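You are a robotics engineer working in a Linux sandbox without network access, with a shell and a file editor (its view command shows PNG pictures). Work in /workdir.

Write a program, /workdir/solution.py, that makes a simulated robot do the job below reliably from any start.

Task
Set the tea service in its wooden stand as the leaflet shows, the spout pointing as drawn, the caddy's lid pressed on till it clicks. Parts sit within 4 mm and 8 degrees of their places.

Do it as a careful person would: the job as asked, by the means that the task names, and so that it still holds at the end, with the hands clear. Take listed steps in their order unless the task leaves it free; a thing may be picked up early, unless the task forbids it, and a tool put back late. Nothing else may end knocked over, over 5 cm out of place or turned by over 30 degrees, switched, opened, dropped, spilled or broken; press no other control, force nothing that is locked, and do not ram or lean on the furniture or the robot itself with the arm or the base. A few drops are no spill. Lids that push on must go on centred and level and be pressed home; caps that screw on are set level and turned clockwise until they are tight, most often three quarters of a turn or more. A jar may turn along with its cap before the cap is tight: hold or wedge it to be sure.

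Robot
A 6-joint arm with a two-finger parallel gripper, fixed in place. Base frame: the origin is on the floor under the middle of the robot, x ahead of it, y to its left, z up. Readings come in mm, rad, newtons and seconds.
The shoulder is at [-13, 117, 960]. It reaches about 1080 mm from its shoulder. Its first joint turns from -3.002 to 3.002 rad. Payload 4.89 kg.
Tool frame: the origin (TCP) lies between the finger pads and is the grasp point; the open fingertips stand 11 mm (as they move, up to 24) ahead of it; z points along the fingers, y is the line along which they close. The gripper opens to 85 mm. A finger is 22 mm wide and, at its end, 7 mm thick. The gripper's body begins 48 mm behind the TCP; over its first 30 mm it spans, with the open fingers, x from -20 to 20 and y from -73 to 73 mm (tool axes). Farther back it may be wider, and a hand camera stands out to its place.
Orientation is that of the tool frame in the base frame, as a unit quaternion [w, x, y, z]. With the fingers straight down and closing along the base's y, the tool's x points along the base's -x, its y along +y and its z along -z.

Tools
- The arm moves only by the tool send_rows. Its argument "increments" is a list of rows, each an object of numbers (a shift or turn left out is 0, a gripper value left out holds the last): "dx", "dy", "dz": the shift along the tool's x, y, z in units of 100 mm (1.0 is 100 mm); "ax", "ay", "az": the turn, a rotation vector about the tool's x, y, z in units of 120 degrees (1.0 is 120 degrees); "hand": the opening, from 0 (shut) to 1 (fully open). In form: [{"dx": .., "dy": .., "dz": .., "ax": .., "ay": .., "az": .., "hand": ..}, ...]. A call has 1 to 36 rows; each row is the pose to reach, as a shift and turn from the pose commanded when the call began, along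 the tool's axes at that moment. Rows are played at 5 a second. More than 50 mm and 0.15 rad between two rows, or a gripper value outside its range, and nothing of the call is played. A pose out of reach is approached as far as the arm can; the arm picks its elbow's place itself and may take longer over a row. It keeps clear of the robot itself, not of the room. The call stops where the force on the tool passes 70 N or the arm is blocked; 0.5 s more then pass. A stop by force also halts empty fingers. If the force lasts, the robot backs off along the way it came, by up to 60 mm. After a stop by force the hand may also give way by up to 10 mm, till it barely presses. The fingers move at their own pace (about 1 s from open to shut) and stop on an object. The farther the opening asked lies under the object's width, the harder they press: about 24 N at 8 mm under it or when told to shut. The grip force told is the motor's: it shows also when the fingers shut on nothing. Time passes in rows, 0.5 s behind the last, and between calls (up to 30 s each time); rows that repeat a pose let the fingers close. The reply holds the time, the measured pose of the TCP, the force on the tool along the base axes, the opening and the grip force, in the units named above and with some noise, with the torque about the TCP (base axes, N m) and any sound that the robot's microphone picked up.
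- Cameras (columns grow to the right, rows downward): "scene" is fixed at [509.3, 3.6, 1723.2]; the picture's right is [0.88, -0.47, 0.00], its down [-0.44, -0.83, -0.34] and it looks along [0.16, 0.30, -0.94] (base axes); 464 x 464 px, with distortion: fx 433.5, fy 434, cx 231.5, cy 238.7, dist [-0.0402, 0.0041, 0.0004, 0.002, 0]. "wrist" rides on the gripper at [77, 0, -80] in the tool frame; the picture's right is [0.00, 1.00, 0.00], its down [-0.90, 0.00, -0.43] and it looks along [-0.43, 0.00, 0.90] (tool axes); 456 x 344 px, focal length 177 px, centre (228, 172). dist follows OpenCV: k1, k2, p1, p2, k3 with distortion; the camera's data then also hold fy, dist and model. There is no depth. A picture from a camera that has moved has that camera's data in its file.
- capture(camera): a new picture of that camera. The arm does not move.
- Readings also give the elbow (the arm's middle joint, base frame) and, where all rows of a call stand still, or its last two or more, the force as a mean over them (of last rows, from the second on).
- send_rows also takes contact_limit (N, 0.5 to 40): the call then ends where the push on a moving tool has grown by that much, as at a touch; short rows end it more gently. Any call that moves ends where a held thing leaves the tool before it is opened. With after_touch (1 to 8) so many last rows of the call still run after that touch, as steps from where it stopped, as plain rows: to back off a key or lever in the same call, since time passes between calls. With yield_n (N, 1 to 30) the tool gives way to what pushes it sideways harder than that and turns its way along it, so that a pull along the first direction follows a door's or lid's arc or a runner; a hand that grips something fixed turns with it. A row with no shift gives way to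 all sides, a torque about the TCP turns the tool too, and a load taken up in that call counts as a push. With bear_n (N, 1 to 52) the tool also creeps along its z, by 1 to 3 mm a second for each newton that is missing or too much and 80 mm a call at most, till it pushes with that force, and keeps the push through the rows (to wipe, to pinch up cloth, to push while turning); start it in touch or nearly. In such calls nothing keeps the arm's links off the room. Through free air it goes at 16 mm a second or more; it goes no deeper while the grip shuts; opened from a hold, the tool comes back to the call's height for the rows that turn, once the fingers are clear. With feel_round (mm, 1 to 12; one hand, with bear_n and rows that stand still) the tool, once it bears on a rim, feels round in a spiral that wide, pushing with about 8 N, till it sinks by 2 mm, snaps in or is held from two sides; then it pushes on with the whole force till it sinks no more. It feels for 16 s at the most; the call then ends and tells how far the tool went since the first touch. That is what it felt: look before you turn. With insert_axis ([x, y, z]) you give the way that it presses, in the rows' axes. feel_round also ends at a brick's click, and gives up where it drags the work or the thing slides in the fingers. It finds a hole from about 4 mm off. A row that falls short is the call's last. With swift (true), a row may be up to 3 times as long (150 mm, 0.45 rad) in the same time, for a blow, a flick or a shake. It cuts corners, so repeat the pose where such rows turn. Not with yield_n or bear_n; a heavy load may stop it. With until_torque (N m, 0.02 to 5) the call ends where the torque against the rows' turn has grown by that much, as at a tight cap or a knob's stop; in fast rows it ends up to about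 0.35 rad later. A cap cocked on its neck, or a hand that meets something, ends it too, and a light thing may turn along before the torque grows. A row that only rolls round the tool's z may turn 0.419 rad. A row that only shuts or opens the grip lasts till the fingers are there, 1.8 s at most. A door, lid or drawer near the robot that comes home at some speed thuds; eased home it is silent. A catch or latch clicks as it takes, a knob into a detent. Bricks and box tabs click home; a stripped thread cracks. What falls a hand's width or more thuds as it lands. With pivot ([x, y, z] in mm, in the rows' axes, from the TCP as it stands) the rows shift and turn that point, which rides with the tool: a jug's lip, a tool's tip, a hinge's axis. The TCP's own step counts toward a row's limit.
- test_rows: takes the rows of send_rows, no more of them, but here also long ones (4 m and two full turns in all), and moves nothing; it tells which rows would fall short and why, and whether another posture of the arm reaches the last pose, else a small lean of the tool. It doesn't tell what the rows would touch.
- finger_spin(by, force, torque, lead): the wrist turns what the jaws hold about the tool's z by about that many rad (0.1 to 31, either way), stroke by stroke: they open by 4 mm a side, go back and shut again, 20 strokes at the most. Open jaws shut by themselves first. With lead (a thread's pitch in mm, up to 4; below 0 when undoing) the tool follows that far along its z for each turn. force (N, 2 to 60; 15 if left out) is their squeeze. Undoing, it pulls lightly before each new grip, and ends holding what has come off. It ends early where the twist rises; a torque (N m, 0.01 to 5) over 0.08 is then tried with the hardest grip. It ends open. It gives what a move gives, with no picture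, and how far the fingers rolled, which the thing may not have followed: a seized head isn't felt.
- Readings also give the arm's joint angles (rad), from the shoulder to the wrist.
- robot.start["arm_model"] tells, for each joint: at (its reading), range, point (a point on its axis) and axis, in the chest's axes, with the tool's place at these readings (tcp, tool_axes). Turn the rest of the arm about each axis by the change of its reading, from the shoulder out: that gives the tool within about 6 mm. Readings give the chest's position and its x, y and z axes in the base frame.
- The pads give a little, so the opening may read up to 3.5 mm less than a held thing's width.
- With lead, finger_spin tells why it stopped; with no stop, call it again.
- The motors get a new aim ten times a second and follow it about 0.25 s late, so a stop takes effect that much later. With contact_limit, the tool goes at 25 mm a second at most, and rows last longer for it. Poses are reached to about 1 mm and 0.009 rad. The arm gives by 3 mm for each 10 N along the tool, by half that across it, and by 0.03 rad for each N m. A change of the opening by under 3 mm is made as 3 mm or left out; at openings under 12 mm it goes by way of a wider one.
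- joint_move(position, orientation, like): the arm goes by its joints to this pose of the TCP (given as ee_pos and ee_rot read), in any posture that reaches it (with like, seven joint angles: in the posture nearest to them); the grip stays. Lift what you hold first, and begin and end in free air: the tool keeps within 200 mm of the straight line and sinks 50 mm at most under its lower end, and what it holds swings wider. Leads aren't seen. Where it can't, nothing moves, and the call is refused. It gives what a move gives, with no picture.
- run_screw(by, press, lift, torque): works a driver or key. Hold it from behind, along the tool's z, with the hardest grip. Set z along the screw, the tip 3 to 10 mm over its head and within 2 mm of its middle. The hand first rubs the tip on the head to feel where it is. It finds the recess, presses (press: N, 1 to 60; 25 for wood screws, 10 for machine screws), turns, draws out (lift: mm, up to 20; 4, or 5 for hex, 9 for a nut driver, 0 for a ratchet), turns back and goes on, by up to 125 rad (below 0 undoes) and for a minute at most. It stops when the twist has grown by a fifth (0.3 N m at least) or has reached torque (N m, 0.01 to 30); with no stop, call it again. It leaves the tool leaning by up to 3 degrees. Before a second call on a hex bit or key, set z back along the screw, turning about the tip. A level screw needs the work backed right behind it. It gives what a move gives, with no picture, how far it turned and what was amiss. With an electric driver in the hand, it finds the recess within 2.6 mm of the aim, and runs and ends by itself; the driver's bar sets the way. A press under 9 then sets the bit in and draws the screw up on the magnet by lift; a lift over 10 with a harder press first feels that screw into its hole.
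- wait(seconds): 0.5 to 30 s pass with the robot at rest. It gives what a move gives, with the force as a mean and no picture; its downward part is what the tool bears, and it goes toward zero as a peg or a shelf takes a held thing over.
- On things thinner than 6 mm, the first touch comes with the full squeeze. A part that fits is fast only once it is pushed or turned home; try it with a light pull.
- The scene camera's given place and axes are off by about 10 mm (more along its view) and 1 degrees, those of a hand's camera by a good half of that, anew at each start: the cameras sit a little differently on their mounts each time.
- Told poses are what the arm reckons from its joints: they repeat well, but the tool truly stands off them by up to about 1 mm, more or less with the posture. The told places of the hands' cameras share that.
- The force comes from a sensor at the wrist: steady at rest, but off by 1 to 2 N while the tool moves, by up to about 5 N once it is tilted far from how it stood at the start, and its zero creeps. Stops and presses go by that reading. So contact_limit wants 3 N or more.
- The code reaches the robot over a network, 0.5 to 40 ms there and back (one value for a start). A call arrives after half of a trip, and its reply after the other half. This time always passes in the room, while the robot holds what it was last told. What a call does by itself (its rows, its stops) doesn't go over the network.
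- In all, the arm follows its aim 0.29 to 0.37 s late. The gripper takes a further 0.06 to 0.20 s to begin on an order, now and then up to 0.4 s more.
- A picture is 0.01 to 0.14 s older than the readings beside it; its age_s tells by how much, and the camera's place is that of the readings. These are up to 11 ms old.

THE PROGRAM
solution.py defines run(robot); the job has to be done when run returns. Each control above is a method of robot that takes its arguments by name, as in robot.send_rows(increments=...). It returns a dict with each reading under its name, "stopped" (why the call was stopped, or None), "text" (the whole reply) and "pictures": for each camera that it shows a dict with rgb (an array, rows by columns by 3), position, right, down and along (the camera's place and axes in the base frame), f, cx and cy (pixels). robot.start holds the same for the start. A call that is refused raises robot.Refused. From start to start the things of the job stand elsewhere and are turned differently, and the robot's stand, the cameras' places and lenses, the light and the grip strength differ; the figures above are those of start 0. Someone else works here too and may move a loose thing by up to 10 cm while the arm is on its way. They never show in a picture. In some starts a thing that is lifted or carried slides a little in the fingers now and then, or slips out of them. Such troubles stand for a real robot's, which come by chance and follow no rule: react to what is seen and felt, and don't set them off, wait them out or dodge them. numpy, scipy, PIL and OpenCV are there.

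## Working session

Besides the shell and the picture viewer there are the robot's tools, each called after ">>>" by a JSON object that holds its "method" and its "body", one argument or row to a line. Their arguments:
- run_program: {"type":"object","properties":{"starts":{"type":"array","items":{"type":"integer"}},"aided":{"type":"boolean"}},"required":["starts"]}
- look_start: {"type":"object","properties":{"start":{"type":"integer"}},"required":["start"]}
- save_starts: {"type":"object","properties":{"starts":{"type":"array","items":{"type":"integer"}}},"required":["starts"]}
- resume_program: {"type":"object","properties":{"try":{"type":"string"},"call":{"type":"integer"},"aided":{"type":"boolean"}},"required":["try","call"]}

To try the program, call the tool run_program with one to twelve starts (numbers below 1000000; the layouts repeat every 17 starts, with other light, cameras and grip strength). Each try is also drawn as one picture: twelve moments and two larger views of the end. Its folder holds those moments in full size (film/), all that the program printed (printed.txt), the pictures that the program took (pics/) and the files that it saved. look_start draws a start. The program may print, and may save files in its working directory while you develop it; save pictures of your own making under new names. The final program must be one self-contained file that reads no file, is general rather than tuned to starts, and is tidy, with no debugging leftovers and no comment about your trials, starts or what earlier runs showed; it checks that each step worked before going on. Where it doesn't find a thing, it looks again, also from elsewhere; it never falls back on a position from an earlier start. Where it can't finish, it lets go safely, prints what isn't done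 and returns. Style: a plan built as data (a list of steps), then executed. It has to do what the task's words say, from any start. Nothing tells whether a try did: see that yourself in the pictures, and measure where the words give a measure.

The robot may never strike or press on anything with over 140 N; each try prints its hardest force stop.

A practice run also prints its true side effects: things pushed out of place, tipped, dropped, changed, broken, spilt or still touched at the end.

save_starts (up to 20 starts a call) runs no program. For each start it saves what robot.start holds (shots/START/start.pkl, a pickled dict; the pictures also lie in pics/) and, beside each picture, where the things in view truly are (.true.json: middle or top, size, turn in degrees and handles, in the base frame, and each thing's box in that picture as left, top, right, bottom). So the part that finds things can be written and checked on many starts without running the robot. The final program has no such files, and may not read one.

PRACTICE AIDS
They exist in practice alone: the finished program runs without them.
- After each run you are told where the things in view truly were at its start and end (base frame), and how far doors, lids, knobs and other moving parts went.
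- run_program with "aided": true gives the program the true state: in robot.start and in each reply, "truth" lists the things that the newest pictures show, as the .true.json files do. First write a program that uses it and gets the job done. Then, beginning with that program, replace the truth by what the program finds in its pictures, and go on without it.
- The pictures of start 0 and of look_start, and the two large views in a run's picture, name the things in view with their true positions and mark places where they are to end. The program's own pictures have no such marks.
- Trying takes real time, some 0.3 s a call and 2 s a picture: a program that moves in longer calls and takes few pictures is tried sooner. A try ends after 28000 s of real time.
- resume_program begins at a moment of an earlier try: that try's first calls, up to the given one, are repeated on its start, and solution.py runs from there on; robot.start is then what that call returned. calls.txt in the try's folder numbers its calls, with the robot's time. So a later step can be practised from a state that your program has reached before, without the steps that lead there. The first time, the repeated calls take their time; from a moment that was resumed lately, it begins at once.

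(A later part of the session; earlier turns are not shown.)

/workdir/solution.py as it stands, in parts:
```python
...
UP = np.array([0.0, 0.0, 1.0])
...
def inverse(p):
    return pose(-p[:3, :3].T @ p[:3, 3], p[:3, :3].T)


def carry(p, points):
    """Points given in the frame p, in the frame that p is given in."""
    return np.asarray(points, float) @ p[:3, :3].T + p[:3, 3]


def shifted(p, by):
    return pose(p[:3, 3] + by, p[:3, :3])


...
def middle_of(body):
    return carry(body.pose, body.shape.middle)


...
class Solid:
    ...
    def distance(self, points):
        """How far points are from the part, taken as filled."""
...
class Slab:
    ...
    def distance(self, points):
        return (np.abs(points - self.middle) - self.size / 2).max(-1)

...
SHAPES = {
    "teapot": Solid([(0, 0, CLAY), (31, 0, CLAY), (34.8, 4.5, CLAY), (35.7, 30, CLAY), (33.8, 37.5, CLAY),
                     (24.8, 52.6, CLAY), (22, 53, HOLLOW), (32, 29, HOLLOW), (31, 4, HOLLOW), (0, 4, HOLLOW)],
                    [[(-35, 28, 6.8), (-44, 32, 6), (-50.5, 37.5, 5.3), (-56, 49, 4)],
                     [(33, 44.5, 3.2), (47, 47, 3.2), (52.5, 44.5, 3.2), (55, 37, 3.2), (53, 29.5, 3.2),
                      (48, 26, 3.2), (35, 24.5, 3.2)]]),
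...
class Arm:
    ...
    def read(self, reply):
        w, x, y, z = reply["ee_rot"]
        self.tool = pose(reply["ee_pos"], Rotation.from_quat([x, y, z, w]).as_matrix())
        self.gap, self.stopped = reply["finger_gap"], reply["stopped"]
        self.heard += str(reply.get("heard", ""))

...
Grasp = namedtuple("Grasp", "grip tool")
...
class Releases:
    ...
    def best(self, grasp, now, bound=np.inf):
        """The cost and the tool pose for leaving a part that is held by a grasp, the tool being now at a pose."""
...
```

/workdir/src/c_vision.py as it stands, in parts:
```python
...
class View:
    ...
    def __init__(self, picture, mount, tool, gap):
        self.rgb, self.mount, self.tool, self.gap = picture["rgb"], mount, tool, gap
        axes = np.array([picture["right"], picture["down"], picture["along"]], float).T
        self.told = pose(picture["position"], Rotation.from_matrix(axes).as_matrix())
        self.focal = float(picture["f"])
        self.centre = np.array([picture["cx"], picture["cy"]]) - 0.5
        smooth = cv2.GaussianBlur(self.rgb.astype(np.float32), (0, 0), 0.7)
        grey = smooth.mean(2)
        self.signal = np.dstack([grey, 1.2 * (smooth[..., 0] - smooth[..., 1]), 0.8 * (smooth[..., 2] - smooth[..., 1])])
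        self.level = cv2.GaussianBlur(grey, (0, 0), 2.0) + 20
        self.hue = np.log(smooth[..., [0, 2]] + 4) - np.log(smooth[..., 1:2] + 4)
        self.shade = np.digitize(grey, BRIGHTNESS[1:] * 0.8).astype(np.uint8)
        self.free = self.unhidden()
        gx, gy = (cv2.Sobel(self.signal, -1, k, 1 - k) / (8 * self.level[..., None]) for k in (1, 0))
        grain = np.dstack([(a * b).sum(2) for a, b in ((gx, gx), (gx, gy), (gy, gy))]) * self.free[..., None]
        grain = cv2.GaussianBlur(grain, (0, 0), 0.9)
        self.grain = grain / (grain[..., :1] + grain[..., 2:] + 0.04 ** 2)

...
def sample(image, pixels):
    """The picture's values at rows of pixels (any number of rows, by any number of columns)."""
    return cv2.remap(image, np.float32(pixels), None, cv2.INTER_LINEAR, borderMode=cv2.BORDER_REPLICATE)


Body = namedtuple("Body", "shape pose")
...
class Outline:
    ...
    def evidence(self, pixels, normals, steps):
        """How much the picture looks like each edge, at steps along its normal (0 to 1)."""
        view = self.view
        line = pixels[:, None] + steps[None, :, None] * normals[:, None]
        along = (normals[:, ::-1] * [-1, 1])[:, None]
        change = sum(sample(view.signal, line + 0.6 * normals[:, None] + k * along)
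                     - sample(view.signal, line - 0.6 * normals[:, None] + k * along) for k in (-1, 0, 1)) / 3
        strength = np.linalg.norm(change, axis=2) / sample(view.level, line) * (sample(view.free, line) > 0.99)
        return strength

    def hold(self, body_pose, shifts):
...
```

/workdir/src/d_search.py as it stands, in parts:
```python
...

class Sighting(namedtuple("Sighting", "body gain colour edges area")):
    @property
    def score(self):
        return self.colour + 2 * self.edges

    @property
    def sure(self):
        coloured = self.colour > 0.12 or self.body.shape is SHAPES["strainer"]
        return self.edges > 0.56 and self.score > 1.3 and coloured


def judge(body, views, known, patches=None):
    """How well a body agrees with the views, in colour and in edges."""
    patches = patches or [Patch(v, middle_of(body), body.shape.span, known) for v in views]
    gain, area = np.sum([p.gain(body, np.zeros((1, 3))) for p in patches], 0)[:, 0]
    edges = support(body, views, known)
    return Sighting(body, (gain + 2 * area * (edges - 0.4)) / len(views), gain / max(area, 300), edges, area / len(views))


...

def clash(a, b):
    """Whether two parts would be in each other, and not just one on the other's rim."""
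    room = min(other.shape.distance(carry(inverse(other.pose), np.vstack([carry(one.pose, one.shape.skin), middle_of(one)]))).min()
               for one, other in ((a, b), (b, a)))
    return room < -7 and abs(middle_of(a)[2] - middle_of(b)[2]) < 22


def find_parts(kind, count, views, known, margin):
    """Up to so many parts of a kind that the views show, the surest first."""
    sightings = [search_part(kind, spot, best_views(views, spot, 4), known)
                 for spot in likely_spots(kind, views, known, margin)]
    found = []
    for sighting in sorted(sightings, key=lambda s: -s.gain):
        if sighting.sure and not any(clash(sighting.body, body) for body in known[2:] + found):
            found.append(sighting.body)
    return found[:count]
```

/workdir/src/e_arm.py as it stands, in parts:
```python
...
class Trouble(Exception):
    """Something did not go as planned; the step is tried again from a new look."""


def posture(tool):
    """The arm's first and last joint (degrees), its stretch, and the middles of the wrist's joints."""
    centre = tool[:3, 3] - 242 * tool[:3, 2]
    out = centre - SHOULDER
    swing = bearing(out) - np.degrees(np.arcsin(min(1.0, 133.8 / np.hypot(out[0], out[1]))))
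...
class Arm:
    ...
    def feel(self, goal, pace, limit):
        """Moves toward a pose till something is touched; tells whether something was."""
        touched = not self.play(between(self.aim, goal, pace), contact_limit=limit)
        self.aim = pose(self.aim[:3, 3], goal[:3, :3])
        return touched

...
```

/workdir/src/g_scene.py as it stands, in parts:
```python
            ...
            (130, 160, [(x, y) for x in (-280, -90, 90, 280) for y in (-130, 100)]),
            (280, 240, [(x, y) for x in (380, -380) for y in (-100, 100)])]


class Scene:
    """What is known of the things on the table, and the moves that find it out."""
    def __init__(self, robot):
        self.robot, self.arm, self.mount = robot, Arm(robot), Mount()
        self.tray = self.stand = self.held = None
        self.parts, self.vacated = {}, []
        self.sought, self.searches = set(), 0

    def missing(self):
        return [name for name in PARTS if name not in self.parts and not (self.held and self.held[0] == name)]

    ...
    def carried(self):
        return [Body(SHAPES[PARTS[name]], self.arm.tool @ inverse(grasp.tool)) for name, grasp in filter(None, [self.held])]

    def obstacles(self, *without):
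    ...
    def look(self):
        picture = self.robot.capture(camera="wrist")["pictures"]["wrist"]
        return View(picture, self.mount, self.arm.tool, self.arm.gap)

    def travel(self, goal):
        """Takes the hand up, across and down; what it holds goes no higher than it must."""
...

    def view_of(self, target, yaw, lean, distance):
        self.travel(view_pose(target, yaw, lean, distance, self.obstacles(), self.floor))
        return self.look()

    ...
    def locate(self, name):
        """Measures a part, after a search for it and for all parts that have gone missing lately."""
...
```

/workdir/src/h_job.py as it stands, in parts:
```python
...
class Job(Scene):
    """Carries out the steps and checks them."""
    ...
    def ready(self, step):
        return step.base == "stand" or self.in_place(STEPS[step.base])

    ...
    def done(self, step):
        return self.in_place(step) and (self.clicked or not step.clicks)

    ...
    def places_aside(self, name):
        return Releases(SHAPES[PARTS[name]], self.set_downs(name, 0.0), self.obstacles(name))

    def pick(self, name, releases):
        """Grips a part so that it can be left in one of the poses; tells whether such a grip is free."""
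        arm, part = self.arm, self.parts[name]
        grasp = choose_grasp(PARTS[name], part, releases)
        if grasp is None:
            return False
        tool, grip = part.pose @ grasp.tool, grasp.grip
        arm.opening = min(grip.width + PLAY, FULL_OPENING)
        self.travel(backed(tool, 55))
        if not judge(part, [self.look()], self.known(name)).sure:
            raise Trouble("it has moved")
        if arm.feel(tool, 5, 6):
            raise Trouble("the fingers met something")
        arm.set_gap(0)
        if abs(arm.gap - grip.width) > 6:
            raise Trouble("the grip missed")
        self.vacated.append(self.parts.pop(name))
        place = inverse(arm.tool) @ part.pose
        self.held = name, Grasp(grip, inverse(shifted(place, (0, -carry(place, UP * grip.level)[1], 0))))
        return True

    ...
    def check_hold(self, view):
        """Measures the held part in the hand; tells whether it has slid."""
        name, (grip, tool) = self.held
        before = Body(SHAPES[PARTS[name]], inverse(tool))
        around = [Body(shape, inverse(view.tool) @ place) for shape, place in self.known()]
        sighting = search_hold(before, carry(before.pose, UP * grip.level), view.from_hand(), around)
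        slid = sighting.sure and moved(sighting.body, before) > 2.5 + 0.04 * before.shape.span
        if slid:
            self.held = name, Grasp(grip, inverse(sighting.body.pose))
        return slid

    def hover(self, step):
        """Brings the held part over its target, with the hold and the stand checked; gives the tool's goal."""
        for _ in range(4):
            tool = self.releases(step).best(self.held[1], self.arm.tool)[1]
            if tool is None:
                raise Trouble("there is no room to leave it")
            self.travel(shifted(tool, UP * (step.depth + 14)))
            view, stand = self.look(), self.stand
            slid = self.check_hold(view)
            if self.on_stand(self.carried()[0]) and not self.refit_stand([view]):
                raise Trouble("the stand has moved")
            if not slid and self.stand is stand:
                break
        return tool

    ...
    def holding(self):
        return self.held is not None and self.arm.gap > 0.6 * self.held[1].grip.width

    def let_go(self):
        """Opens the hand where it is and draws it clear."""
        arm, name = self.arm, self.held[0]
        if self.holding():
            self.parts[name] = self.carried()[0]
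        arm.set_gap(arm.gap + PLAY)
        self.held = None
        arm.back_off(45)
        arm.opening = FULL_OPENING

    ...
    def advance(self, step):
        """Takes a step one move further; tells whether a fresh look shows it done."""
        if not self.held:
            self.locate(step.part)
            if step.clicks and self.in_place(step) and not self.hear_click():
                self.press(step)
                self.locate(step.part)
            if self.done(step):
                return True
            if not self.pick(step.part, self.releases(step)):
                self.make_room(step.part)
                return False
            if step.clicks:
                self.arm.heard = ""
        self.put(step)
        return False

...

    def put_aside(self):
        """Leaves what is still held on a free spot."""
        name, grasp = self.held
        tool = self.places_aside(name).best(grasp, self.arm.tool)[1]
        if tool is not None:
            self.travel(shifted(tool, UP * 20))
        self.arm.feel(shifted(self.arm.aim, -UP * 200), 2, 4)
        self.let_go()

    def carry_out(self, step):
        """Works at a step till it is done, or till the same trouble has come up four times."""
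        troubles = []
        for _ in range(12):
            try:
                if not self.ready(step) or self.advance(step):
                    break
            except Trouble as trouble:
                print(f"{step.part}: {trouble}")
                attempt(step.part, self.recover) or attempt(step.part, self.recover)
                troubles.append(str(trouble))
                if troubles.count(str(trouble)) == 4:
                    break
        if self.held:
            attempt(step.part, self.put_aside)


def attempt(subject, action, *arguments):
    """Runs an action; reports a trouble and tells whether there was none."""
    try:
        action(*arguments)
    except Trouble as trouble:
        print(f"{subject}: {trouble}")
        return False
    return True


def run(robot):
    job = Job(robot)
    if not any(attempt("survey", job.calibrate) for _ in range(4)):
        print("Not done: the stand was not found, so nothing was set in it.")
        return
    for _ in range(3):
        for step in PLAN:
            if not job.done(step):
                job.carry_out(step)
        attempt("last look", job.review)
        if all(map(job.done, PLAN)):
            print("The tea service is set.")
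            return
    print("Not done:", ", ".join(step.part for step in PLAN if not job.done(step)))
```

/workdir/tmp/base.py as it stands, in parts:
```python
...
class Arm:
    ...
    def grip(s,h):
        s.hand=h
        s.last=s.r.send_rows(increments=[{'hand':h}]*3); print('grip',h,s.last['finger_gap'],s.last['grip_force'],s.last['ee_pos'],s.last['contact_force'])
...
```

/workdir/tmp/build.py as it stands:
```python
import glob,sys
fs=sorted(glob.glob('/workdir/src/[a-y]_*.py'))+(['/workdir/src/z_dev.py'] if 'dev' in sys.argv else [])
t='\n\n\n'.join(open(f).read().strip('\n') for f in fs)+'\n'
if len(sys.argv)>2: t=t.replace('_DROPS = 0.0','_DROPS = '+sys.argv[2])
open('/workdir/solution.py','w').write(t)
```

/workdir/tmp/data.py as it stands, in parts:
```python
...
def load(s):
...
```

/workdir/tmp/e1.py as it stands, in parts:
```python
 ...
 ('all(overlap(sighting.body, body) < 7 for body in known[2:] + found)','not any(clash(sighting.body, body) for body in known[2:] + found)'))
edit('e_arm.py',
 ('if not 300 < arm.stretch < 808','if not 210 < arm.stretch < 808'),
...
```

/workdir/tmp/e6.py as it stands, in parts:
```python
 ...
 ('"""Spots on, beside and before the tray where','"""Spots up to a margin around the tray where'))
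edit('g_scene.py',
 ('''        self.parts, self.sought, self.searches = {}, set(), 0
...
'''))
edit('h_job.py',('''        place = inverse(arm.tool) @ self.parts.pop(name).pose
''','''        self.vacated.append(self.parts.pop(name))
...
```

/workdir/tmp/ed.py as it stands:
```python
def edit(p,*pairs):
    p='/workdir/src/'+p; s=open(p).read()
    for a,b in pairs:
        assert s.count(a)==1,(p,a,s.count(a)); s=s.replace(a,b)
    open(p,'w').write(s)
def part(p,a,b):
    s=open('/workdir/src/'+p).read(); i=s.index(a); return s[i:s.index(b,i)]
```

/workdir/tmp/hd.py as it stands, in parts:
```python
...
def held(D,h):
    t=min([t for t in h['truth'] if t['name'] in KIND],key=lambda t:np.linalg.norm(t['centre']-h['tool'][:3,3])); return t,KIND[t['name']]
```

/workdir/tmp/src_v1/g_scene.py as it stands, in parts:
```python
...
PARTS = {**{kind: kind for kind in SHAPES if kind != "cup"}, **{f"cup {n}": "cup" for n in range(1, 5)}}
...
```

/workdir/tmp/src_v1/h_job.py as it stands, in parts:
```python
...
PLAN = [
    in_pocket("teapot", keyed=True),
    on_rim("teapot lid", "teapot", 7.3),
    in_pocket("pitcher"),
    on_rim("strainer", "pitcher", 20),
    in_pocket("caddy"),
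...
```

```bash
cd /workdir && python - <<'E'
import pickle,glob,numpy as np,collections
C=collections.Counter();E=collections.Counter()
for f in glob.glob('shots/*/start.pkl'):
    s=pickle.load(open(f,'rb')); C[tuple(np.round(s['chest position']))]+=1; E[tuple(np.round(np.array(s['ee_pos'])/10)*10)]+=1
print(C);print(E)
print(s['arm_model'])
E
awk 'length>120 {print FILENAME": "FNR": "length}' src/[a-y]*.py; python -m pyflakes --version; python -m pycodestyle --version
```

```text
Counter({(np.float64(-0.0), np.float64(-0.0), np.float64(960.0)): 37})
Counter({(np.float64(560.0), np.float64(0.0), np.float64(1100.0)): 2, (np.float64(270.0), np.float64(490.0), np.float64(1000.0)): 1, (np.float64(280.0), np.float64(570.0), np.float64(1010.0)): 1, (np.float64(340.0), np.float64(320.0), np.float64(1070.0)): 1, (np.float64(200.0), np.float64(440.0), np.float64(1090.0)): 1, (np.float64(560.0), np.float64(-70.0), np.float64(1020.0)): 1, (np.float64(560.0), np.float64(30.0), np.float64(1030.0)): 1, (np.float64(550.0), np.float64(-270.0), np.float64(1070.0)): 1, (np.float64(380.0), np.float64(480.0), np.float64(1080.0)): 1, (np.float64(250.0), np.float64(390.0), np.float64(1070.0)): 1, (np.float64(480.0), np.float64(280.0), np.float64(1010.0)): 1, (np.float64(530.0), np.float64(240.0), np.float64(1080.0)): 1, (np.float64(600.0), np.float64(140.0), np.float64(1080.0)): 1, (np.float64(440.0), np.float64(-70.0), np.float64(1010.0)): 1, (np.float64(300.0), np.float64(490.0), np.float64(1070.0)): 1, (np.float64(530.0), np.float64(-180.0), np.float64(990.0)): 1, (np.float64(520.0), np.float64(250.0), np.float64(1070.0)): 1, (np.float64(400.0), np.float64(300.0), np.float64(1040.0)): 1, (np.float64(180.0), np.float64(410.0), np.float64(1050.0)): 1, (np.float64(530.0), np.float64(-100.0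), np.float64(1010.0)): 1, (np.float64(590.0), np.float64(240.0), np.float64(1070.0)): 1, (np.float64(280.0), np.float64(390.0), np.float64(1070.0)): 1, (np.float64(580.0), np.float64(-40.0), np.float64(1040.0)): 1, (np.float64(360.0), np.float64(350.0), np.float64(1010.0)): 1, (np.float64(650.0), np.float64(-30.0), np.float64(1060.0)): 1, (np.float64(530.0), np.float64(-210.0), np.float64(1050.0)): 1, (np.float64(550.0), np.float64(180.0), np.float64(1000.0)): 1, (np.float64(330.0), np.float64(500.0), np.float64(1090.0)): 1, (np.float64(480.0), np.float64(-60.0), np.float64(1020.0)): 1, (np.float64(550.0), np.float64(260.0), np.float64(1040.0)): 1, (np.float64(390.0), np.float64(390.0), np.float64(1060.0)): 1, (np.float64(260.0), np.float64(360.0), np.float64(1040.0)): 1, (np.float64(560.0), np.float64(-20.0), np.float64(1050.0)): 1, (np.float64(560.0), np.float64(100.0), np.float64(1030.0)): 1, (np.float64(620.0), np.float64(150.0), np.float64(1030.0)): 1, (np.float64(550.0), np.float64(110.0), np.float64(1040.0)): 1})
{'at': [-0.05044, 0.01326, 0.0, 1.82771, 1.84185, 1.57132, -0.05061], 'range': [[-2.96706, 2.96706], [-1.65806, 1.95477], [0.0, 0.0], [0.03491, 2.86234], [-1.15192, 4.76475], [-2.96706, 2.96706], [-3.05433, 3.05433]], 'point': [[60.0, 0.0, 0.0], [66.9, 137.8, 0.0], [66.9, 137.8, 0.0], [66.0, 6.7, 425.0], [443.3, -12.3, 320.3], [449.7, 114.5, 320.3], [549.6, 109.4, 220.4]], 'axis': [[0.0, 0.0, 1.0], [0.0503, 0.9987, 0.0], [0.0, 0.0, 0.0], [0.0503, 0.9987, 0.0], [-0.0503, -0.9987, 0.0], [-0.9987, 0.0503, -0.0008], [0.0008, -0.0005, -1.0]], 'slides': [False, False, False, False, False, False, False], 'tcp': [549.7, 109.4, 78.3], 'tool_axes': [[-1.0, -0.0002, -0.0008], [-0.0002, 1.0, -0.0005], [0.0008, -0.0005, -1.0]]}
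src/c_vision.py: 72: 121
src/d_search.py: 173: 122
src/d_search.py: 277: 131
src/g_scene.py: 28: 124
python3.13: No module named pyflakes
python3.13: No module named pycodestyle
```

```bash
cd /workdir && cat tmp/ed.py; python tmp/build.py && python - <<'E'
import ast,re,collections
src=open('solution.py').read(); t=ast.parse(src)
names=collections.Counter(re.findall(r'[A-Za-z_]\w*',src))
defs=[n.name for n in ast.walk(t) if isinstance(n,(ast.FunctionDef,ast.ClassDef))]
defs+=[x.id for n in ast.walk(t) if isinstance(n,ast.Assign) for tg in n.targets for x in ast.walk(tg) if isinstance(x,ast.Name)]
defs+=[x.attr for n in ast.walk(t) if isinstance(n,ast.Assign) for tg in n.targets for x in ast.walk(tg) if isinstance(x,ast.Attribute)]
defs+=[a.asname or a.name for n in ast.walk(t) if isinstance(n,(ast.Import,ast.ImportFrom)) for a in n.names]
print('once only:',sorted({d for d in defs if names[d]<2}))
for f in ast.walk(t):
    if isinstance(f,ast.FunctionDef):
        loads={x.id for x in ast.walk(f) if isinstance(x,ast.Name) and isinstance(x.ctx,ast.Load)}
        st={x.id for x in ast.walk(f) if isinstance(x,ast.Name) and isinstance(x.ctx,ast.Store)}|{a.arg for a in f.args.args}
        u=st-loads-{'_','self'}
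        if u: print(f.name,u)
print(len(src.splitlines()))
E
```

```text
def edit(p,*pairs):
    p='/workdir/src/'+p; s=open(p).read()
    for a,b in pairs:
        assert s.count(a)==1,(p,a,s.count(a)); s=s.replace(a,b)
    open(p,'w').write(s)
def part(p,a,b):
    s=open('/workdir/src/'+p).read(); i=s.index(a); return s[i:s.index(b,i)]
once only: []
lines {'eye'}
1579
```

```bash
cd /workdir && rm -rf tmp/src_v2 && cp -r src tmp/src_v2 && python - <<'E'
exec(open('tmp/ed.py').read())
edit('c_vision.py',
("""        self.signal = np.dstack([grey, 1.2 * (smooth[..., 0] - smooth[..., 1]), 0.8 * (smooth[..., 2] - smooth[..., 1])])
""","""        red, green, blue = cv2.split(smooth)
        self.signal = np.dstack([grey, 1.2 * (red - green), 0.8 * (blue - green)])
"""),
("""        strength = np.linalg.norm(change, axis=2) / sample(view.level, line) * (sample(view.free, line) > 0.99)
        return strength
""","""        return np.linalg.norm(change, axis=2) / sample(view.level, line) * (sample(view.free, line) > 0.99)
"""),
('''"""How much the picture looks like each edge, at steps along its normal (0 to 1)."""''','''"""The picture's contrast across each edge, at steps along its normal."""'''))
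edit('d_search.py',
("""    return Sighting(body, (gain + 2 * area * (edges - 0.4)) / len(views), gain / max(area, 300), edges, area / len(views))
""","""    total = gain + 2 * area * (edges - 0.4)
    return Sighting(body, total / len(views), gain / max(area, 300), edges, area / len(views))
"""),
(part('d_search.py','def clash(a, b):','def find_parts'),'''def room_between(one, other):
    """How far a part keeps outside another; below zero it reaches into it."""
    points = np.vstack([one.shape.skin, one.shape.middle])
    return other.shape.distance(carry(inverse(other.pose) @ one.pose, points)).min()


def clash(a, b):
    """Whether two parts would be in each other, and not just one on the other's rim."""
    return min(room_between(a, b), room_between(b, a)) < -7 and abs(middle_of(a)[2] - middle_of(b)[2]) < 22


'''),
('''class Sighting(namedtuple("Sighting", "body gain colour edges area")):
''','''class Sighting(namedtuple("Sighting", "body gain colour edges area")):
    """A body with the evidence for it: in all, by colour and by edges, and the area of it that shows."""

'''))
edit('e_arm.py',
('''the step is tried again from a new look."""

''','''the step is tried again from a new look."""


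# A fit that breaks down on a poor picture counts as a trouble too.
TROUBLES = (Trouble, ValueError, cv2.error)

'''))
edit('g_scene.py',
("""        return [Body(SHAPES[PARTS[name]], self.arm.tool @ inverse(grasp.tool)) for name, grasp in filter(None, [self.held])]
""","""        if not self.held:
            return []
        return [Body(SHAPES[PARTS[self.held.name]], self.arm.tool @ inverse(self.held.grasp.tool))]
"""),
("self.held[0] == name","self.held.name == name"),
("""            (280, 240, [(x, y) for x in (380, -380) for y in (-100, 100)])]
""","""            (280, 240, [(x, y) for x in (380, -380) for y in (-100, 100)])]

Held = namedtuple("Held", "name grasp")
"""),
("""        self.sought, self.searches = set(), 0
""","""        self.sought, self.searches = set(), 0
        self.home = self.arm.tool
"""),
("""    def view_of(self,""","""    def park(self):
        self.travel(self.home)

    def view_of(self,"""))
edit('h_job.py',
("self.held = name, Grasp(grip, inverse(shifted(place, (0, -carry(place, UP * grip.level)[1], 0))))",
 "centred = shifted(place, (0, -carry(place, UP * grip.level)[1], 0))\n        self.held = Held(name, Grasp(grip, inverse(centred)))"),
("self.held = name, Grasp(grip, inverse(sighting.body.pose))","self.held = Held(name, Grasp(grip, inverse(sighting.body.pose)))"),
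(".best(self.held[1], self.arm.tool)",".best(self.held.grasp, self.arm.tool)"),
("0.6 * self.held[1].grip.width","0.6 * self.held.grasp.grip.width"),
("arm, name = self.arm, self.held[0]","arm, name = self.arm, self.held.name"),
("""        if not self.held:
            self.locate(step.part)
""","""        if self.held and self.held.name != step.part:
            self.put_aside()
        if not self.held:
            self.locate(step.part)
"""),
(part('h_job.py','    def put_aside(self):','def run(robot)')+open('src/h_job.py').read().split('def run(robot)')[1].join(['def run(robot)','']),
'''    def put_aside(self):
        """Leaves the held part on a free spot."""
        if self.holding():
            tool = self.places_aside(self.held.name).best(self.held.grasp, self.arm.tool)[1]
            if tool is not None:
                self.travel(shifted(tool, UP * 20))
            self.arm.feel(shifted(self.arm.aim, -UP * 200), 2, 4)
        self.let_go()

    def carry_out(self, step):
        """Works at a step till it is done, or till the same trouble has come up four times."""
        troubles = []
        for _ in range(12):
            try:
                if not self.ready(step) or self.advance(step):
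                    break
            except TROUBLES as trouble:
                print(f"{step.part}: {trouble}")
                attempt(step.part, self.recover, tries=2)
                troubles.append(str(trouble))
                if troubles.count(str(trouble)) == 4:
                    break
        if self.held:
            attempt(step.part, self.put_aside, tries=3)


def attempt(subject, action, tries):
    """Runs an action till it goes through, reporting each trouble; tells whether it did."""
    for _ in range(tries):
        try:
            action()
            return True
        except TROUBLES as trouble:
            print(f"{subject}: {trouble}")
    return False


def run(robot):
    job = Job(robot)
    if not attempt("survey", job.calibrate, tries=4):
        print("Not done: the stand was not found, so nothing was set in it.")
        return
    for _ in range(3):
        for step in PLAN:
            if not job.done(step):
                job.carry_out(step)
        attempt("last look", job.review, tries=2)
        left = [step.part for step in PLAN if not job.done(step)]
        if not left:
            break
    attempt("parking", job.park, tries=1)
    print("Not done: " + ", ".join(left) if left else "The tea service is set.")
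'''))
E
tail -75 src/h_job.py; grep -n "held\[" src/[a-y]*.py; awk 'length>120 {print FILENAME": "FNR": "length}' src/[a-y]*.py; python tmp/build.py && python -c "import ast;ast.parse(open('/workdir/solution.py').read())" && OMP_NUM_THREADS=1 python -c "import solution"
```

```text
            if not self.pick(step.part, self.releases(step)):
                self.make_room(step.part)
                return False
            if step.clicks:
                self.arm.heard = ""
        self.put(step)
        return False

    def recover(self):
        """Draws the hand clear after a trouble and takes stock."""
        arm = self.arm
        arm.play([arm.aim] * 3)
        if self.held and not self.holding():
            self.let_go()
        elif not self.held and arm.opening == 0:
            arm.set_gap(arm.gap + PLAY)
        arm.go([raised(arm.aim, self.floor)], pace=15)
        if self.held:
            self.check_hold(self.look())
        else:
            arm.opening = FULL_OPENING
        self.review()

    def put_aside(self):
        """Leaves the held part on a free spot."""
        if self.holding():
            tool = self.places_aside(self.held.name).best(self.held.grasp, self.arm.tool)[1]
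            if tool is not None:
                self.travel(shifted(tool, UP * 20))
            self.arm.feel(shifted(self.arm.aim, -UP * 200), 2, 4)
        self.let_go()

    def carry_out(self, step):
        """Works at a step till it is done, or till the same trouble has come up four times."""
        troubles = []
        for _ in range(12):
            try:
                if not self.ready(step) or self.advance(step):
                    break
            except TROUBLES as trouble:
                print(f"{step.part}: {trouble}")
                attempt(step.part, self.recover, tries=2)
                troubles.append(str(trouble))
                if troubles.count(str(trouble)) == 4:
                    break
        if self.held:
            attempt(step.part, self.put_aside, tries=3)


def attempt(subject, action, tries):
    """Runs an action till it goes through, reporting each trouble; tells whether it did."""
    for _ in range(tries):
        try:
            action()
            return True
        except TROUBLES as trouble:
            print(f"{subject}: {trouble}")
    return False


def run(robot):
    job = Job(robot)
    if not attempt("survey", job.calibrate, tries=4):
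        print("Not done: the stand was not found, so nothing was set in it.")
        return
    for _ in range(3):
        for step in PLAN:
            if not job.done(step):
                job.carry_out(step)
        attempt("last look", job.review, tries=2)
        left = [step.part for step in PLAN if not job.done(step)]
        if not left:
            break
    attempt("parking", job.park, tries=1)
    print("Not done: " + ", ".join(left) if left else "The tea service is set.")
```

>>> {"method": "run_program", "body": {
  "starts": [162,163,164,165,166,167,168,169],
  "aided": false
}}

```text
start 162: the program ran to its end; ended at 593 s after 257 calls; force stops 0; side effects: none; picture: runs/020_start162/film.png
truly, at the start (base frame, mm): wooden tea stand middle [799.0, 212.0, 760.0], turned 87.0 degrees; clay teapot middle [780.0, 459.0, 771.0], turned -90.0 degrees; tea pitcher middle [621.0, 64.0, 775.0], turned -168.0 degrees; tea caddy middle [779.0, -14.0, 775.0], turned 88.0 degrees; small tea cup middle [854.0, 525.0, 763.0], turned -171.0 degrees; small tea cup middle [509.0, 471.0, 756.0], turned -92.0 degrees; small tea cup middle [618.0, 348.0, 763.0], turned -90.0 degrees; small tea cup middle [629.0, -34.0, 763.0], turned -50.0 degrees; teapot lid middle [551.0, 156.0, 758.0], turned 122.0 degrees; tea strainer middle [600.0, 280.0, 758.0], turned -90.0 degrees; caddy lid middle [666.0, 157.0, 753.0], turned 83.0 degrees; tea things board middle [700.0, 230.0, 739.0], turned -90.0 degrees
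truly, at the end (base frame, mm): wooden tea stand middle [799.0, 212.0, 760.0], turned 87.0 degrees; clay teapot middle [763.0, 148.0, 787.0], turned 83.0 degrees; tea pitcher middle [766.0, 250.0, 791.0], turned -177.0 degrees; tea caddy middle [769.0, 316.0, 791.0], turned 127.0 degrees; small tea cup middle [854.0, 311.0, 779.0], turned -176.0 degrees; small tea cup middle [847.0, 176.0, 779.0], turned -179.0 degrees; small tea cup middle [851.0, 243.0, 779.0], turned -92.0 degrees; small tea cup middle [843.0, 108.0, 779.0], turned -37.0 degrees; teapot lid middle [763.0, 147.0, 820.0], turned 130.0 degrees; tea strainer middle [766.0, 249.0, 817.0], turned -98.0 degrees; caddy lid middle [769.0, 316.0, 824.0], turned 99.0 degrees; tea things board middle [700.0, 230.0, 739.0], turned -90.0 degrees
teapot: it has moved
The tea service is set.

start 163: the program ran to its end; ended at 495 s after 229 calls; force stops 0; side effects: none; picture: runs/020_start163/film.png
truly, at the start (base frame, mm): wooden tea stand middle [755.0, 330.0, 760.0], turned -90.0 degrees; clay teapot middle [840.0, 560.0, 771.0], turned 121.0 degrees; tea pitcher middle [872.0, 108.0, 771.0], turned 107.0 degrees; tea caddy middle [781.0, 139.0, 775.0], turned -62.0 degrees; small tea cup middle [655.0, 560.0, 763.0], turned 15.0 degrees; small tea cup middle [575.0, 590.0, 763.0], turned 148.0 degrees; small tea cup middle [584.0, 515.0, 763.0], turned -89.0 degrees; small tea cup middle [534.0, 24.0, 759.0], turned 18.0 degrees; teapot lid middle [600.0, 285.0, 758.0], turned -90.0 degrees; tea strainer middle [575.0, 388.0, 758.0], turned 143.0 degrees; caddy lid middle [683.0, 113.0, 753.0], turned -142.0 degrees
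truly, at the end (base frame, mm): wooden tea stand middle [755.0, 330.0, 760.0], turned -90.0 degrees; clay teapot middle [789.0, 396.0, 787.0], turned -91.0 degrees; tea pitcher middle [792.0, 294.0, 791.0], turned 75.0 degrees; tea caddy middle [792.0, 227.0, 791.0], turned -26.0 degrees; small tea cup middle [705.0, 433.0, 779.0], turned -1.0 degrees; small tea cup middle [706.0, 295.0, 779.0], turned 146.0 degrees; small tea cup middle [705.0, 364.0, 779.0], turned -89.0 degrees; small tea cup middle [705.0, 227.0, 779.0], turned 45.0 degrees; teapot lid middle [789.0, 396.0, 820.0], turned -90.0 degrees; tea strainer middle [793.0, 294.0, 817.0], turned 143.0 degrees; caddy lid middle [792.0, 227.0, 824.0], turned -118.0 degrees
The tea service is set.

start 164: the program ran to its end; ended at 571 s after 256 calls; force stops 0; side effects: none; picture: runs/020_start164/film.png
truly, at the start (base frame, mm): wooden tea stand middle [705.0, 230.0, 760.0], turned -90.0 degrees; clay teapot middle [773.0, 470.0, 771.0], turned 88.0 degrees; tea pitcher middle [646.0, -42.0, 775.0], turned -125.0 degrees; tea caddy middle [751.0, -22.0, 775.0], turned -108.0 degrees; small tea cup middle [619.0, 481.0, 763.0], turned 115.0 degrees; small tea cup middle [506.0, 478.0, 763.0], turned -5.0 degrees; small tea cup middle [570.0, 355.0, 763.0], turned 148.0 degrees; small tea cup middle [483.0, 11.0, 759.0], turned -104.0 degrees; teapot lid middle [514.0, 179.0, 758.0], turned -14.0 degrees; tea strainer middle [517.0, 270.0, 758.0], turned 157.0 degrees; caddy lid middle [563.0, 0.0, 753.0], turned -8.0 degrees; tea things board middle [650.0, 230.0, 739.0], turned -90.0 degrees
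truly, at the end (base frame, mm): wooden tea stand middle [705.0, 230.0, 760.0], turned -90.0 degrees; clay teapot middle [738.0, 297.0, 787.0], turned -90.0 degrees; tea pitcher middle [742.0, 195.0, 791.0], turned -125.0 degrees; tea caddy middle [741.0, 127.0, 791.0], turned -145.0 degrees; small tea cup middle [655.0, 333.0, 779.0], turned 112.0 degrees; small tea cup middle [655.0, 196.0, 779.0], turned -10.0 degrees; small tea cup middle [655.0, 264.0, 779.0], turned 145.0 degrees; small tea cup middle [656.0, 129.0, 779.0], turned -77.0 degrees; teapot lid middle [738.0, 298.0, 820.0], turned -10.0 degrees; tea strainer middle [742.0, 195.0, 817.0], turned 160.0 degrees; caddy lid middle [741.0, 127.0, 824.0], turned -17.0 degrees; tea things board middle [650.0, 230.0, 739.0], turned -90.0 degrees
strainer: it has moved
The tea service is set.

start 165: the program ran to its end; ended at 516 s after 230 calls; force stops 0; side effects: none; picture: runs/020_start165/film.png
truly, at the start (base frame, mm): wooden tea stand middle [755.0, 330.0, 760.0], turned -90.0 degrees; clay teapot middle [843.0, 610.0, 771.0], turned -118.0 degrees; tea pitcher middle [699.0, 74.0, 775.0], turned -110.0 degrees; tea caddy middle [845.0, 94.0, 775.0], turned 40.0 degrees; small tea cup middle [741.0, 541.0, 763.0], turned 106.0 degrees; small tea cup middle [509.0, 609.0, 756.0], turned 100.0 degrees; small tea cup middle [571.0, 513.0, 763.0], turned 58.0 degrees; small tea cup middle [556.0, 72.0, 763.0], turned -91.0 degrees; teapot lid middle [600.0, 285.0, 758.0], turned -90.0 degrees; tea strainer middle [590.0, 367.0, 758.0], turned -9.0 degrees; caddy lid middle [565.0, 207.0, 753.0], turned 28.0 degrees
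truly, at the end (base frame, mm): wooden tea stand middle [755.0, 330.0, 760.0], turned -90.0 degrees; clay teapot middle [789.0, 396.0, 787.0], turned -90.0 degrees; tea pitcher middle [791.0, 294.0, 791.0], turned -90.0 degrees; tea caddy middle [791.0, 227.0, 791.0], turned 84.0 degrees; small tea cup middle [705.0, 433.0, 779.0], turned 105.0 degrees; small tea cup middle [706.0, 296.0, 779.0], turned 27.0 degrees; small tea cup middle [705.0, 363.0, 779.0], turned 68.0 degrees; small tea cup middle [706.0, 228.0, 779.0], turned -76.0 degrees; teapot lid middle [788.0, 396.0, 820.0], turned -89.0 degrees; tea strainer middle [791.0, 294.0, 817.0], turned -20.0 degrees; caddy lid middle [791.0, 227.0, 824.0], turned 45.0 degrees
The tea service is set.

start 166: the program ran to its end; ended at 500 s after 231 calls; force stops 0; side effects: none; picture: runs/020_start166/film.png
truly, at the start (base frame, mm): wooden tea stand middle [825.0, 210.0, 760.0], turned 99.0 degrees; clay teapot middle [908.0, 478.0, 771.0], turned 164.0 degrees; tea pitcher middle [626.0, 32.0, 775.0], turned 174.0 degrees; tea caddy middle [886.0, 9.0, 775.0], turned -57.0 degrees; small tea cup middle [788.0, 402.0, 763.0], turned 92.0 degrees; small tea cup middle [615.0, 485.0, 763.0], turned -15.0 degrees; small tea cup middle [671.0, 375.0, 763.0], turned 88.0 degrees; small tea cup middle [589.0, -39.0, 759.0], turned -165.0 degrees; teapot lid middle [662.0, 187.0, 758.0], turned -122.0 degrees; tea strainer middle [582.0, 316.0, 755.0], turned -165.0 degrees; caddy lid middle [619.0, 105.0, 753.0], turned 62.0 degrees
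truly, at the end (base frame, mm): wooden tea stand middle [825.0, 210.0, 760.0], turned 99.0 degrees; clay teapot middle [804.0, 140.0, 787.0], turned 99.0 degrees; tea pitcher middle [783.0, 240.0, 791.0], turned 163.0 degrees; tea caddy middle [773.0, 307.0, 791.0], turned -92.0 degrees; small tea cup middle [858.0, 319.0, 779.0], turned 93.0 degrees; small tea cup middle [880.0, 185.0, 779.0], turned -33.0 degrees; small tea cup middle [869.0, 251.0, 779.0], turned 94.0 degrees; small tea cup middle [891.0, 116.0, 779.0], turned -173.0 degrees; teapot lid middle [803.0, 140.0, 820.0], turned -124.0 degrees; tea strainer middle [783.0, 240.0, 817.0], turned 156.0 degrees; caddy lid middle [773.0, 307.0, 824.0], turned 45.0 degrees
The tea service is set.

start 167: the program ran to its end; ended at 554 s after 248 calls; force stops 0; side effects: none; picture: runs/020_start167/film.png
truly, at the start (base frame, mm): wooden tea stand middle [705.0, 330.0, 760.0], turned -90.0 degrees; clay teapot middle [796.0, 642.0, 768.0], turned -36.0 degrees; tea pitcher middle [481.0, 135.0, 772.0], turned 50.0 degrees; tea caddy middle [733.0, 74.0, 775.0], turned -89.0 degrees; small tea cup middle [458.0, 594.0, 756.0], turned 111.0 degrees; small tea cup middle [574.0, 568.0, 763.0], turned -173.0 degrees; small tea cup middle [521.0, 488.0, 763.0], turned -160.0 degrees; small tea cup middle [584.0, 82.0, 763.0], turned 46.0 degrees; teapot lid middle [483.0, 272.0, 755.0], turned -70.0 degrees; tea strainer middle [570.0, 380.0, 758.0], turned 108.0 degrees; caddy lid middle [575.0, 163.0, 753.0], turned 26.0 degrees; tea things board middle [650.0, 330.0, 739.0], turned -90.0 degrees
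truly, at the end (base frame, mm): wooden tea stand middle [705.0, 330.0, 760.0], turned -90.0 degrees; clay teapot middle [738.0, 395.0, 787.0], turned -88.0 degrees; tea pitcher middle [742.0, 294.0, 791.0], turned 61.0 degrees; tea caddy middle [742.0, 227.0, 791.0], turned -45.0 degrees; small tea cup middle [656.0, 298.0, 779.0], turned 43.0 degrees; small tea cup middle [655.0, 433.0, 779.0], turned 171.0 degrees; small tea cup middle [654.0, 364.0, 779.0], turned -161.0 degrees; small tea cup middle [655.0, 228.0, 779.0], turned 59.0 degrees; teapot lid middle [738.0, 395.0, 820.0], turned -68.0 degrees; tea strainer middle [741.0, 295.0, 817.0], turned 100.0 degrees; caddy lid middle [742.0, 227.0, 824.0], turned 22.0 degrees; tea things board middle [650.0, 330.0, 739.0], turned -90.0 degrees
caddy lid: the arm was stopped on its way (stopped in row 5: the held thing left the tool; the commanded pose is now the measured one)
The tea service is set.

start 168: the program ran to its end; ended at 633 s after 271 calls; force stops 0; side effects: none; picture: runs/020_start168/film.png
truly, at the start (base frame, mm): wooden tea stand middle [810.0, 337.0, 760.0], turned -91.0 degrees; clay teapot middle [858.0, 582.0, 771.0], turned 102.0 degrees; tea pitcher middle [775.0, 143.0, 775.0], turned 86.0 degrees; tea caddy middle [895.0, 136.0, 775.0], turned -36.0 degrees; small tea cup middle [744.0, 584.0, 763.0], turned 110.0 degrees; small tea cup middle [664.0, 552.0, 763.0], turned -158.0 degrees; small tea cup middle [588.0, 460.0, 759.0], turned -59.0 degrees; small tea cup middle [609.0, 88.0, 763.0], turned -146.0 degrees; teapot lid middle [658.0, 271.0, 758.0], turned -71.0 degrees; tea strainer middle [614.0, 631.0, 758.0], turned 171.0 degrees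; caddy lid middle [653.0, 199.0, 753.0], turned -91.0 degrees
truly, at the end (base frame, mm): wooden tea stand middle [810.0, 337.0, 760.0], turned -91.0 degrees; clay teapot middle [845.0, 401.0, 787.0], turned -91.0 degrees; tea pitcher middle [847.0, 300.0, 791.0], turned 97.0 degrees; tea caddy middle [846.0, 232.0, 791.0], turned 5.0 degrees; small tea cup middle [763.0, 440.0, 779.0], turned 108.0 degrees; small tea cup middle [761.0, 372.0, 779.0], turned -144.0 degrees; small tea cup middle [760.0, 304.0, 779.0], turned -59.0 degrees; small tea cup middle [759.0, 236.0, 779.0], turned -132.0 degrees; teapot lid middle [845.0, 401.0, 820.0], turned -69.0 degrees; tea strainer middle [847.0, 299.0, 817.0], turned 157.0 degrees; caddy lid middle [846.0, 232.0, 824.0], turned -68.0 degrees
teapot: it has moved
The tea service is set.

start 169: the program ran to its end; ended at 527 s after 231 calls; force stops 0; side effects: none; picture: runs/020_start169/film.png
truly, at the start (base frame, mm): wooden tea stand middle [805.0, 330.0, 760.0], turned -90.0 degrees; clay teapot middle [830.0, 559.0, 771.0], turned -90.0 degrees; tea pitcher middle [828.0, 73.0, 775.0], turned -35.0 degrees; tea caddy middle [681.0, 138.0, 775.0], turned 117.0 degrees; small tea cup middle [681.0, 544.0, 763.0], turned -69.0 degrees; small tea cup middle [560.0, 573.0, 756.0], turned 87.0 degrees; small tea cup middle [598.0, 469.0, 763.0], turned -137.0 degrees; small tea cup middle [560.0, 110.0, 756.0], turned -85.0 degrees; teapot lid middle [663.0, 289.0, 758.0], turned -59.0 degrees; tea strainer middle [597.0, 380.0, 758.0], turned 52.0 degrees; caddy lid middle [598.0, 199.0, 753.0], turned -59.0 degrees
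truly, at the end (base frame, mm): wooden tea stand middle [805.0, 330.0, 760.0], turned -90.0 degrees; clay teapot middle [839.0, 396.0, 787.0], turned -90.0 degrees; tea pitcher middle [841.0, 295.0, 791.0], turned -21.0 degrees; tea caddy middle [841.0, 226.0, 791.0], turned 151.0 degrees; small tea cup middle [756.0, 432.0, 779.0], turned -71.0 degrees; small tea cup middle [755.0, 297.0, 779.0], turned -80.0 degrees; small tea cup middle [754.0, 364.0, 779.0], turned -136.0 degrees; small tea cup middle [756.0, 229.0, 779.0], turned -145.0 degrees; teapot lid middle [838.0, 396.0, 820.0], turned -61.0 degrees; tea strainer middle [841.0, 295.0, 817.0], turned 51.0 degrees; caddy lid middle [841.0, 226.0, 824.0], turned -45.0 degrees
The tea service is set.
```

View /workdir/runs/020_start162/film.png

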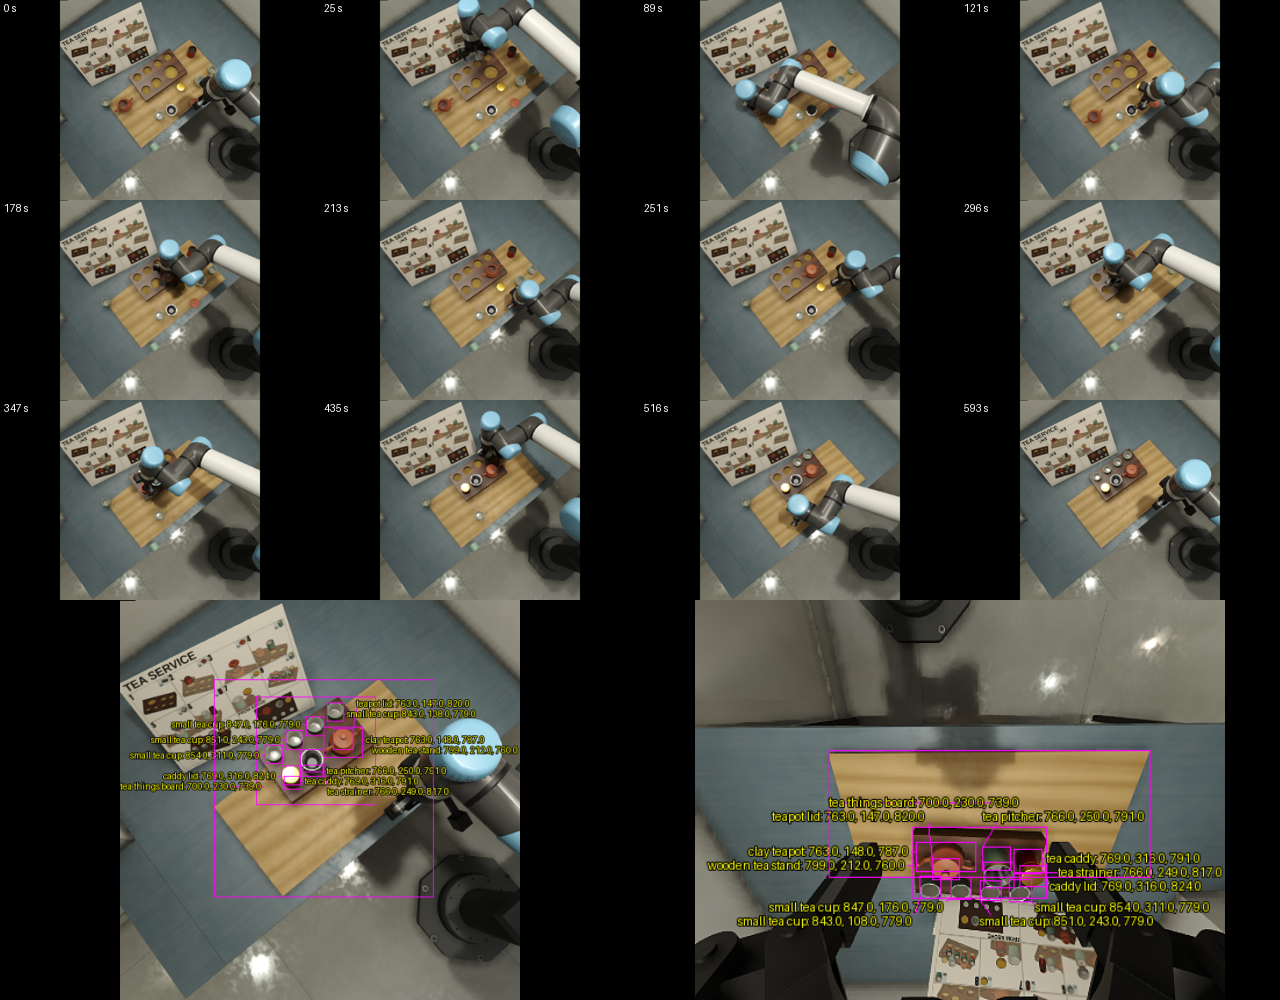

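View /workdir/runs/020_start167/film.png

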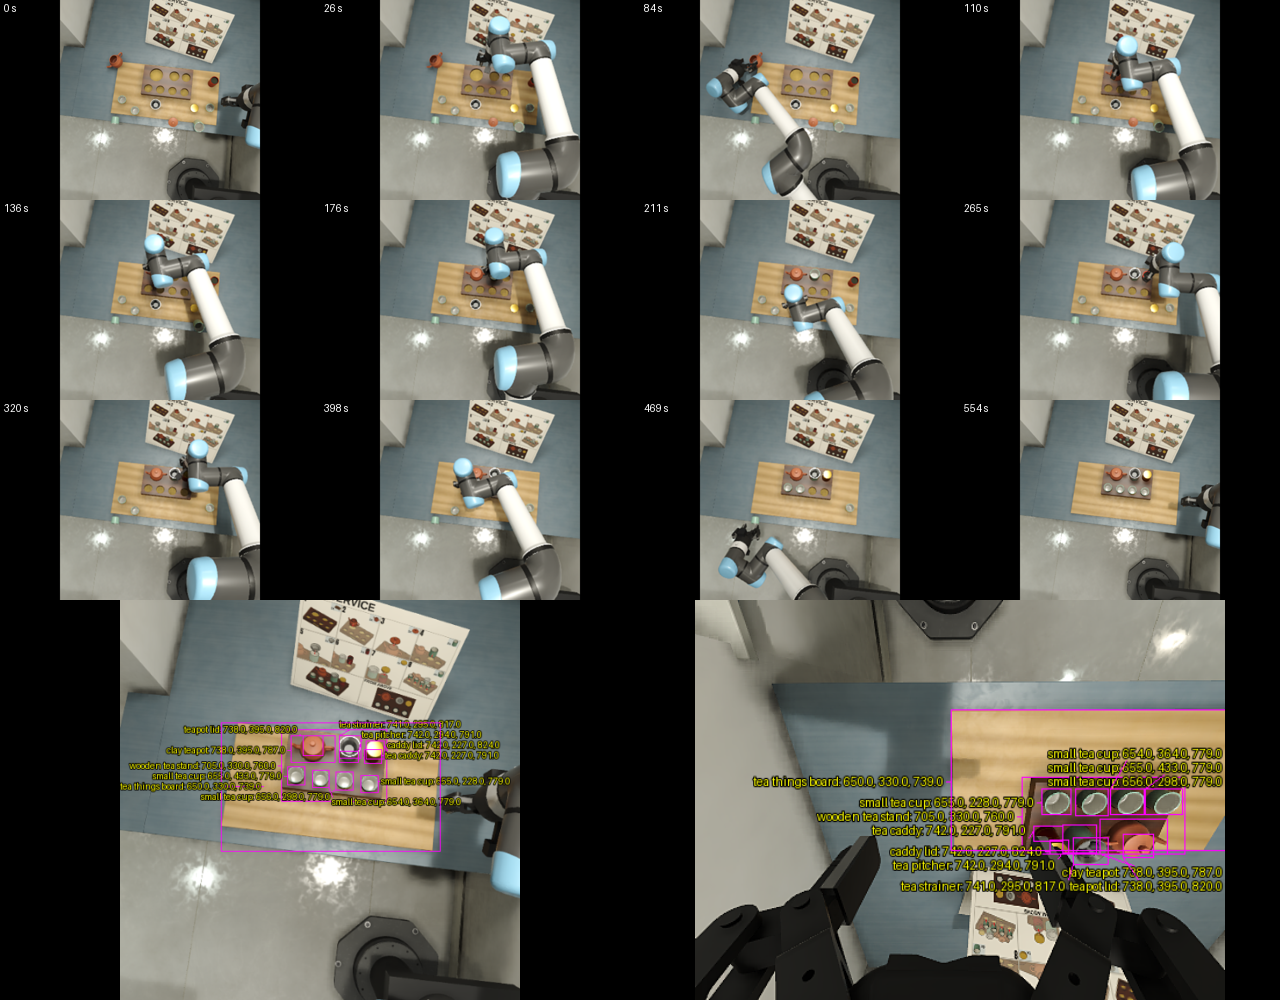

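```bash
cd /workdir && cp solution.py tmp/fallback_final2.py && python - <<'E'
import sys,glob,pickle,numpy as np
for pre in ['00','01']:
  for d in sorted(glob.glob('/workdir/runs/%s*'%pre)):
    try: L=pickle.load(open(d+'/log.pkl','rb')); T=[t for k,kw,r in [l for l in L if l[0]=='capture'][-3:] for t in r.get('truth',[])]
    except Exception: continue
    S=[t for t in T if 'stand' in t['name']]; P=[t for t in T if t['name']=='clay teapot']
    if S and P and abs(P[-1]['centre'][2]-787)<2: print(d.split('/')[-1][-7:],int((P[-1]['yaw']-S[-1]['yaw']+180)%360-180),end='; ')
E
```

```text
_start0 0; _start1 0; _start2 0; _start3 0; _start4 1; start10 -1; start11 0; start12 0; start13 0; start15 1; start16 0; _start5 1; _start6 0; _start7 1; _start8 1; _start9 0; tart108 0; tart109 0; tart116 0; tart120 0; tart121 0; tart122 0; tart128 -1; tart133 2; tart135 0; tart120 -3; tart121 1; tart122 0; tart128 0; tart133 2; tart135 -3; tart141 0; tart143 0; tart149 -1; tart150 0; tart153 -1; tart154 0; tart155 0; tart156 0; tart157 1; tart158 0; tart159 0; tart160 0; tart161 1; 
```

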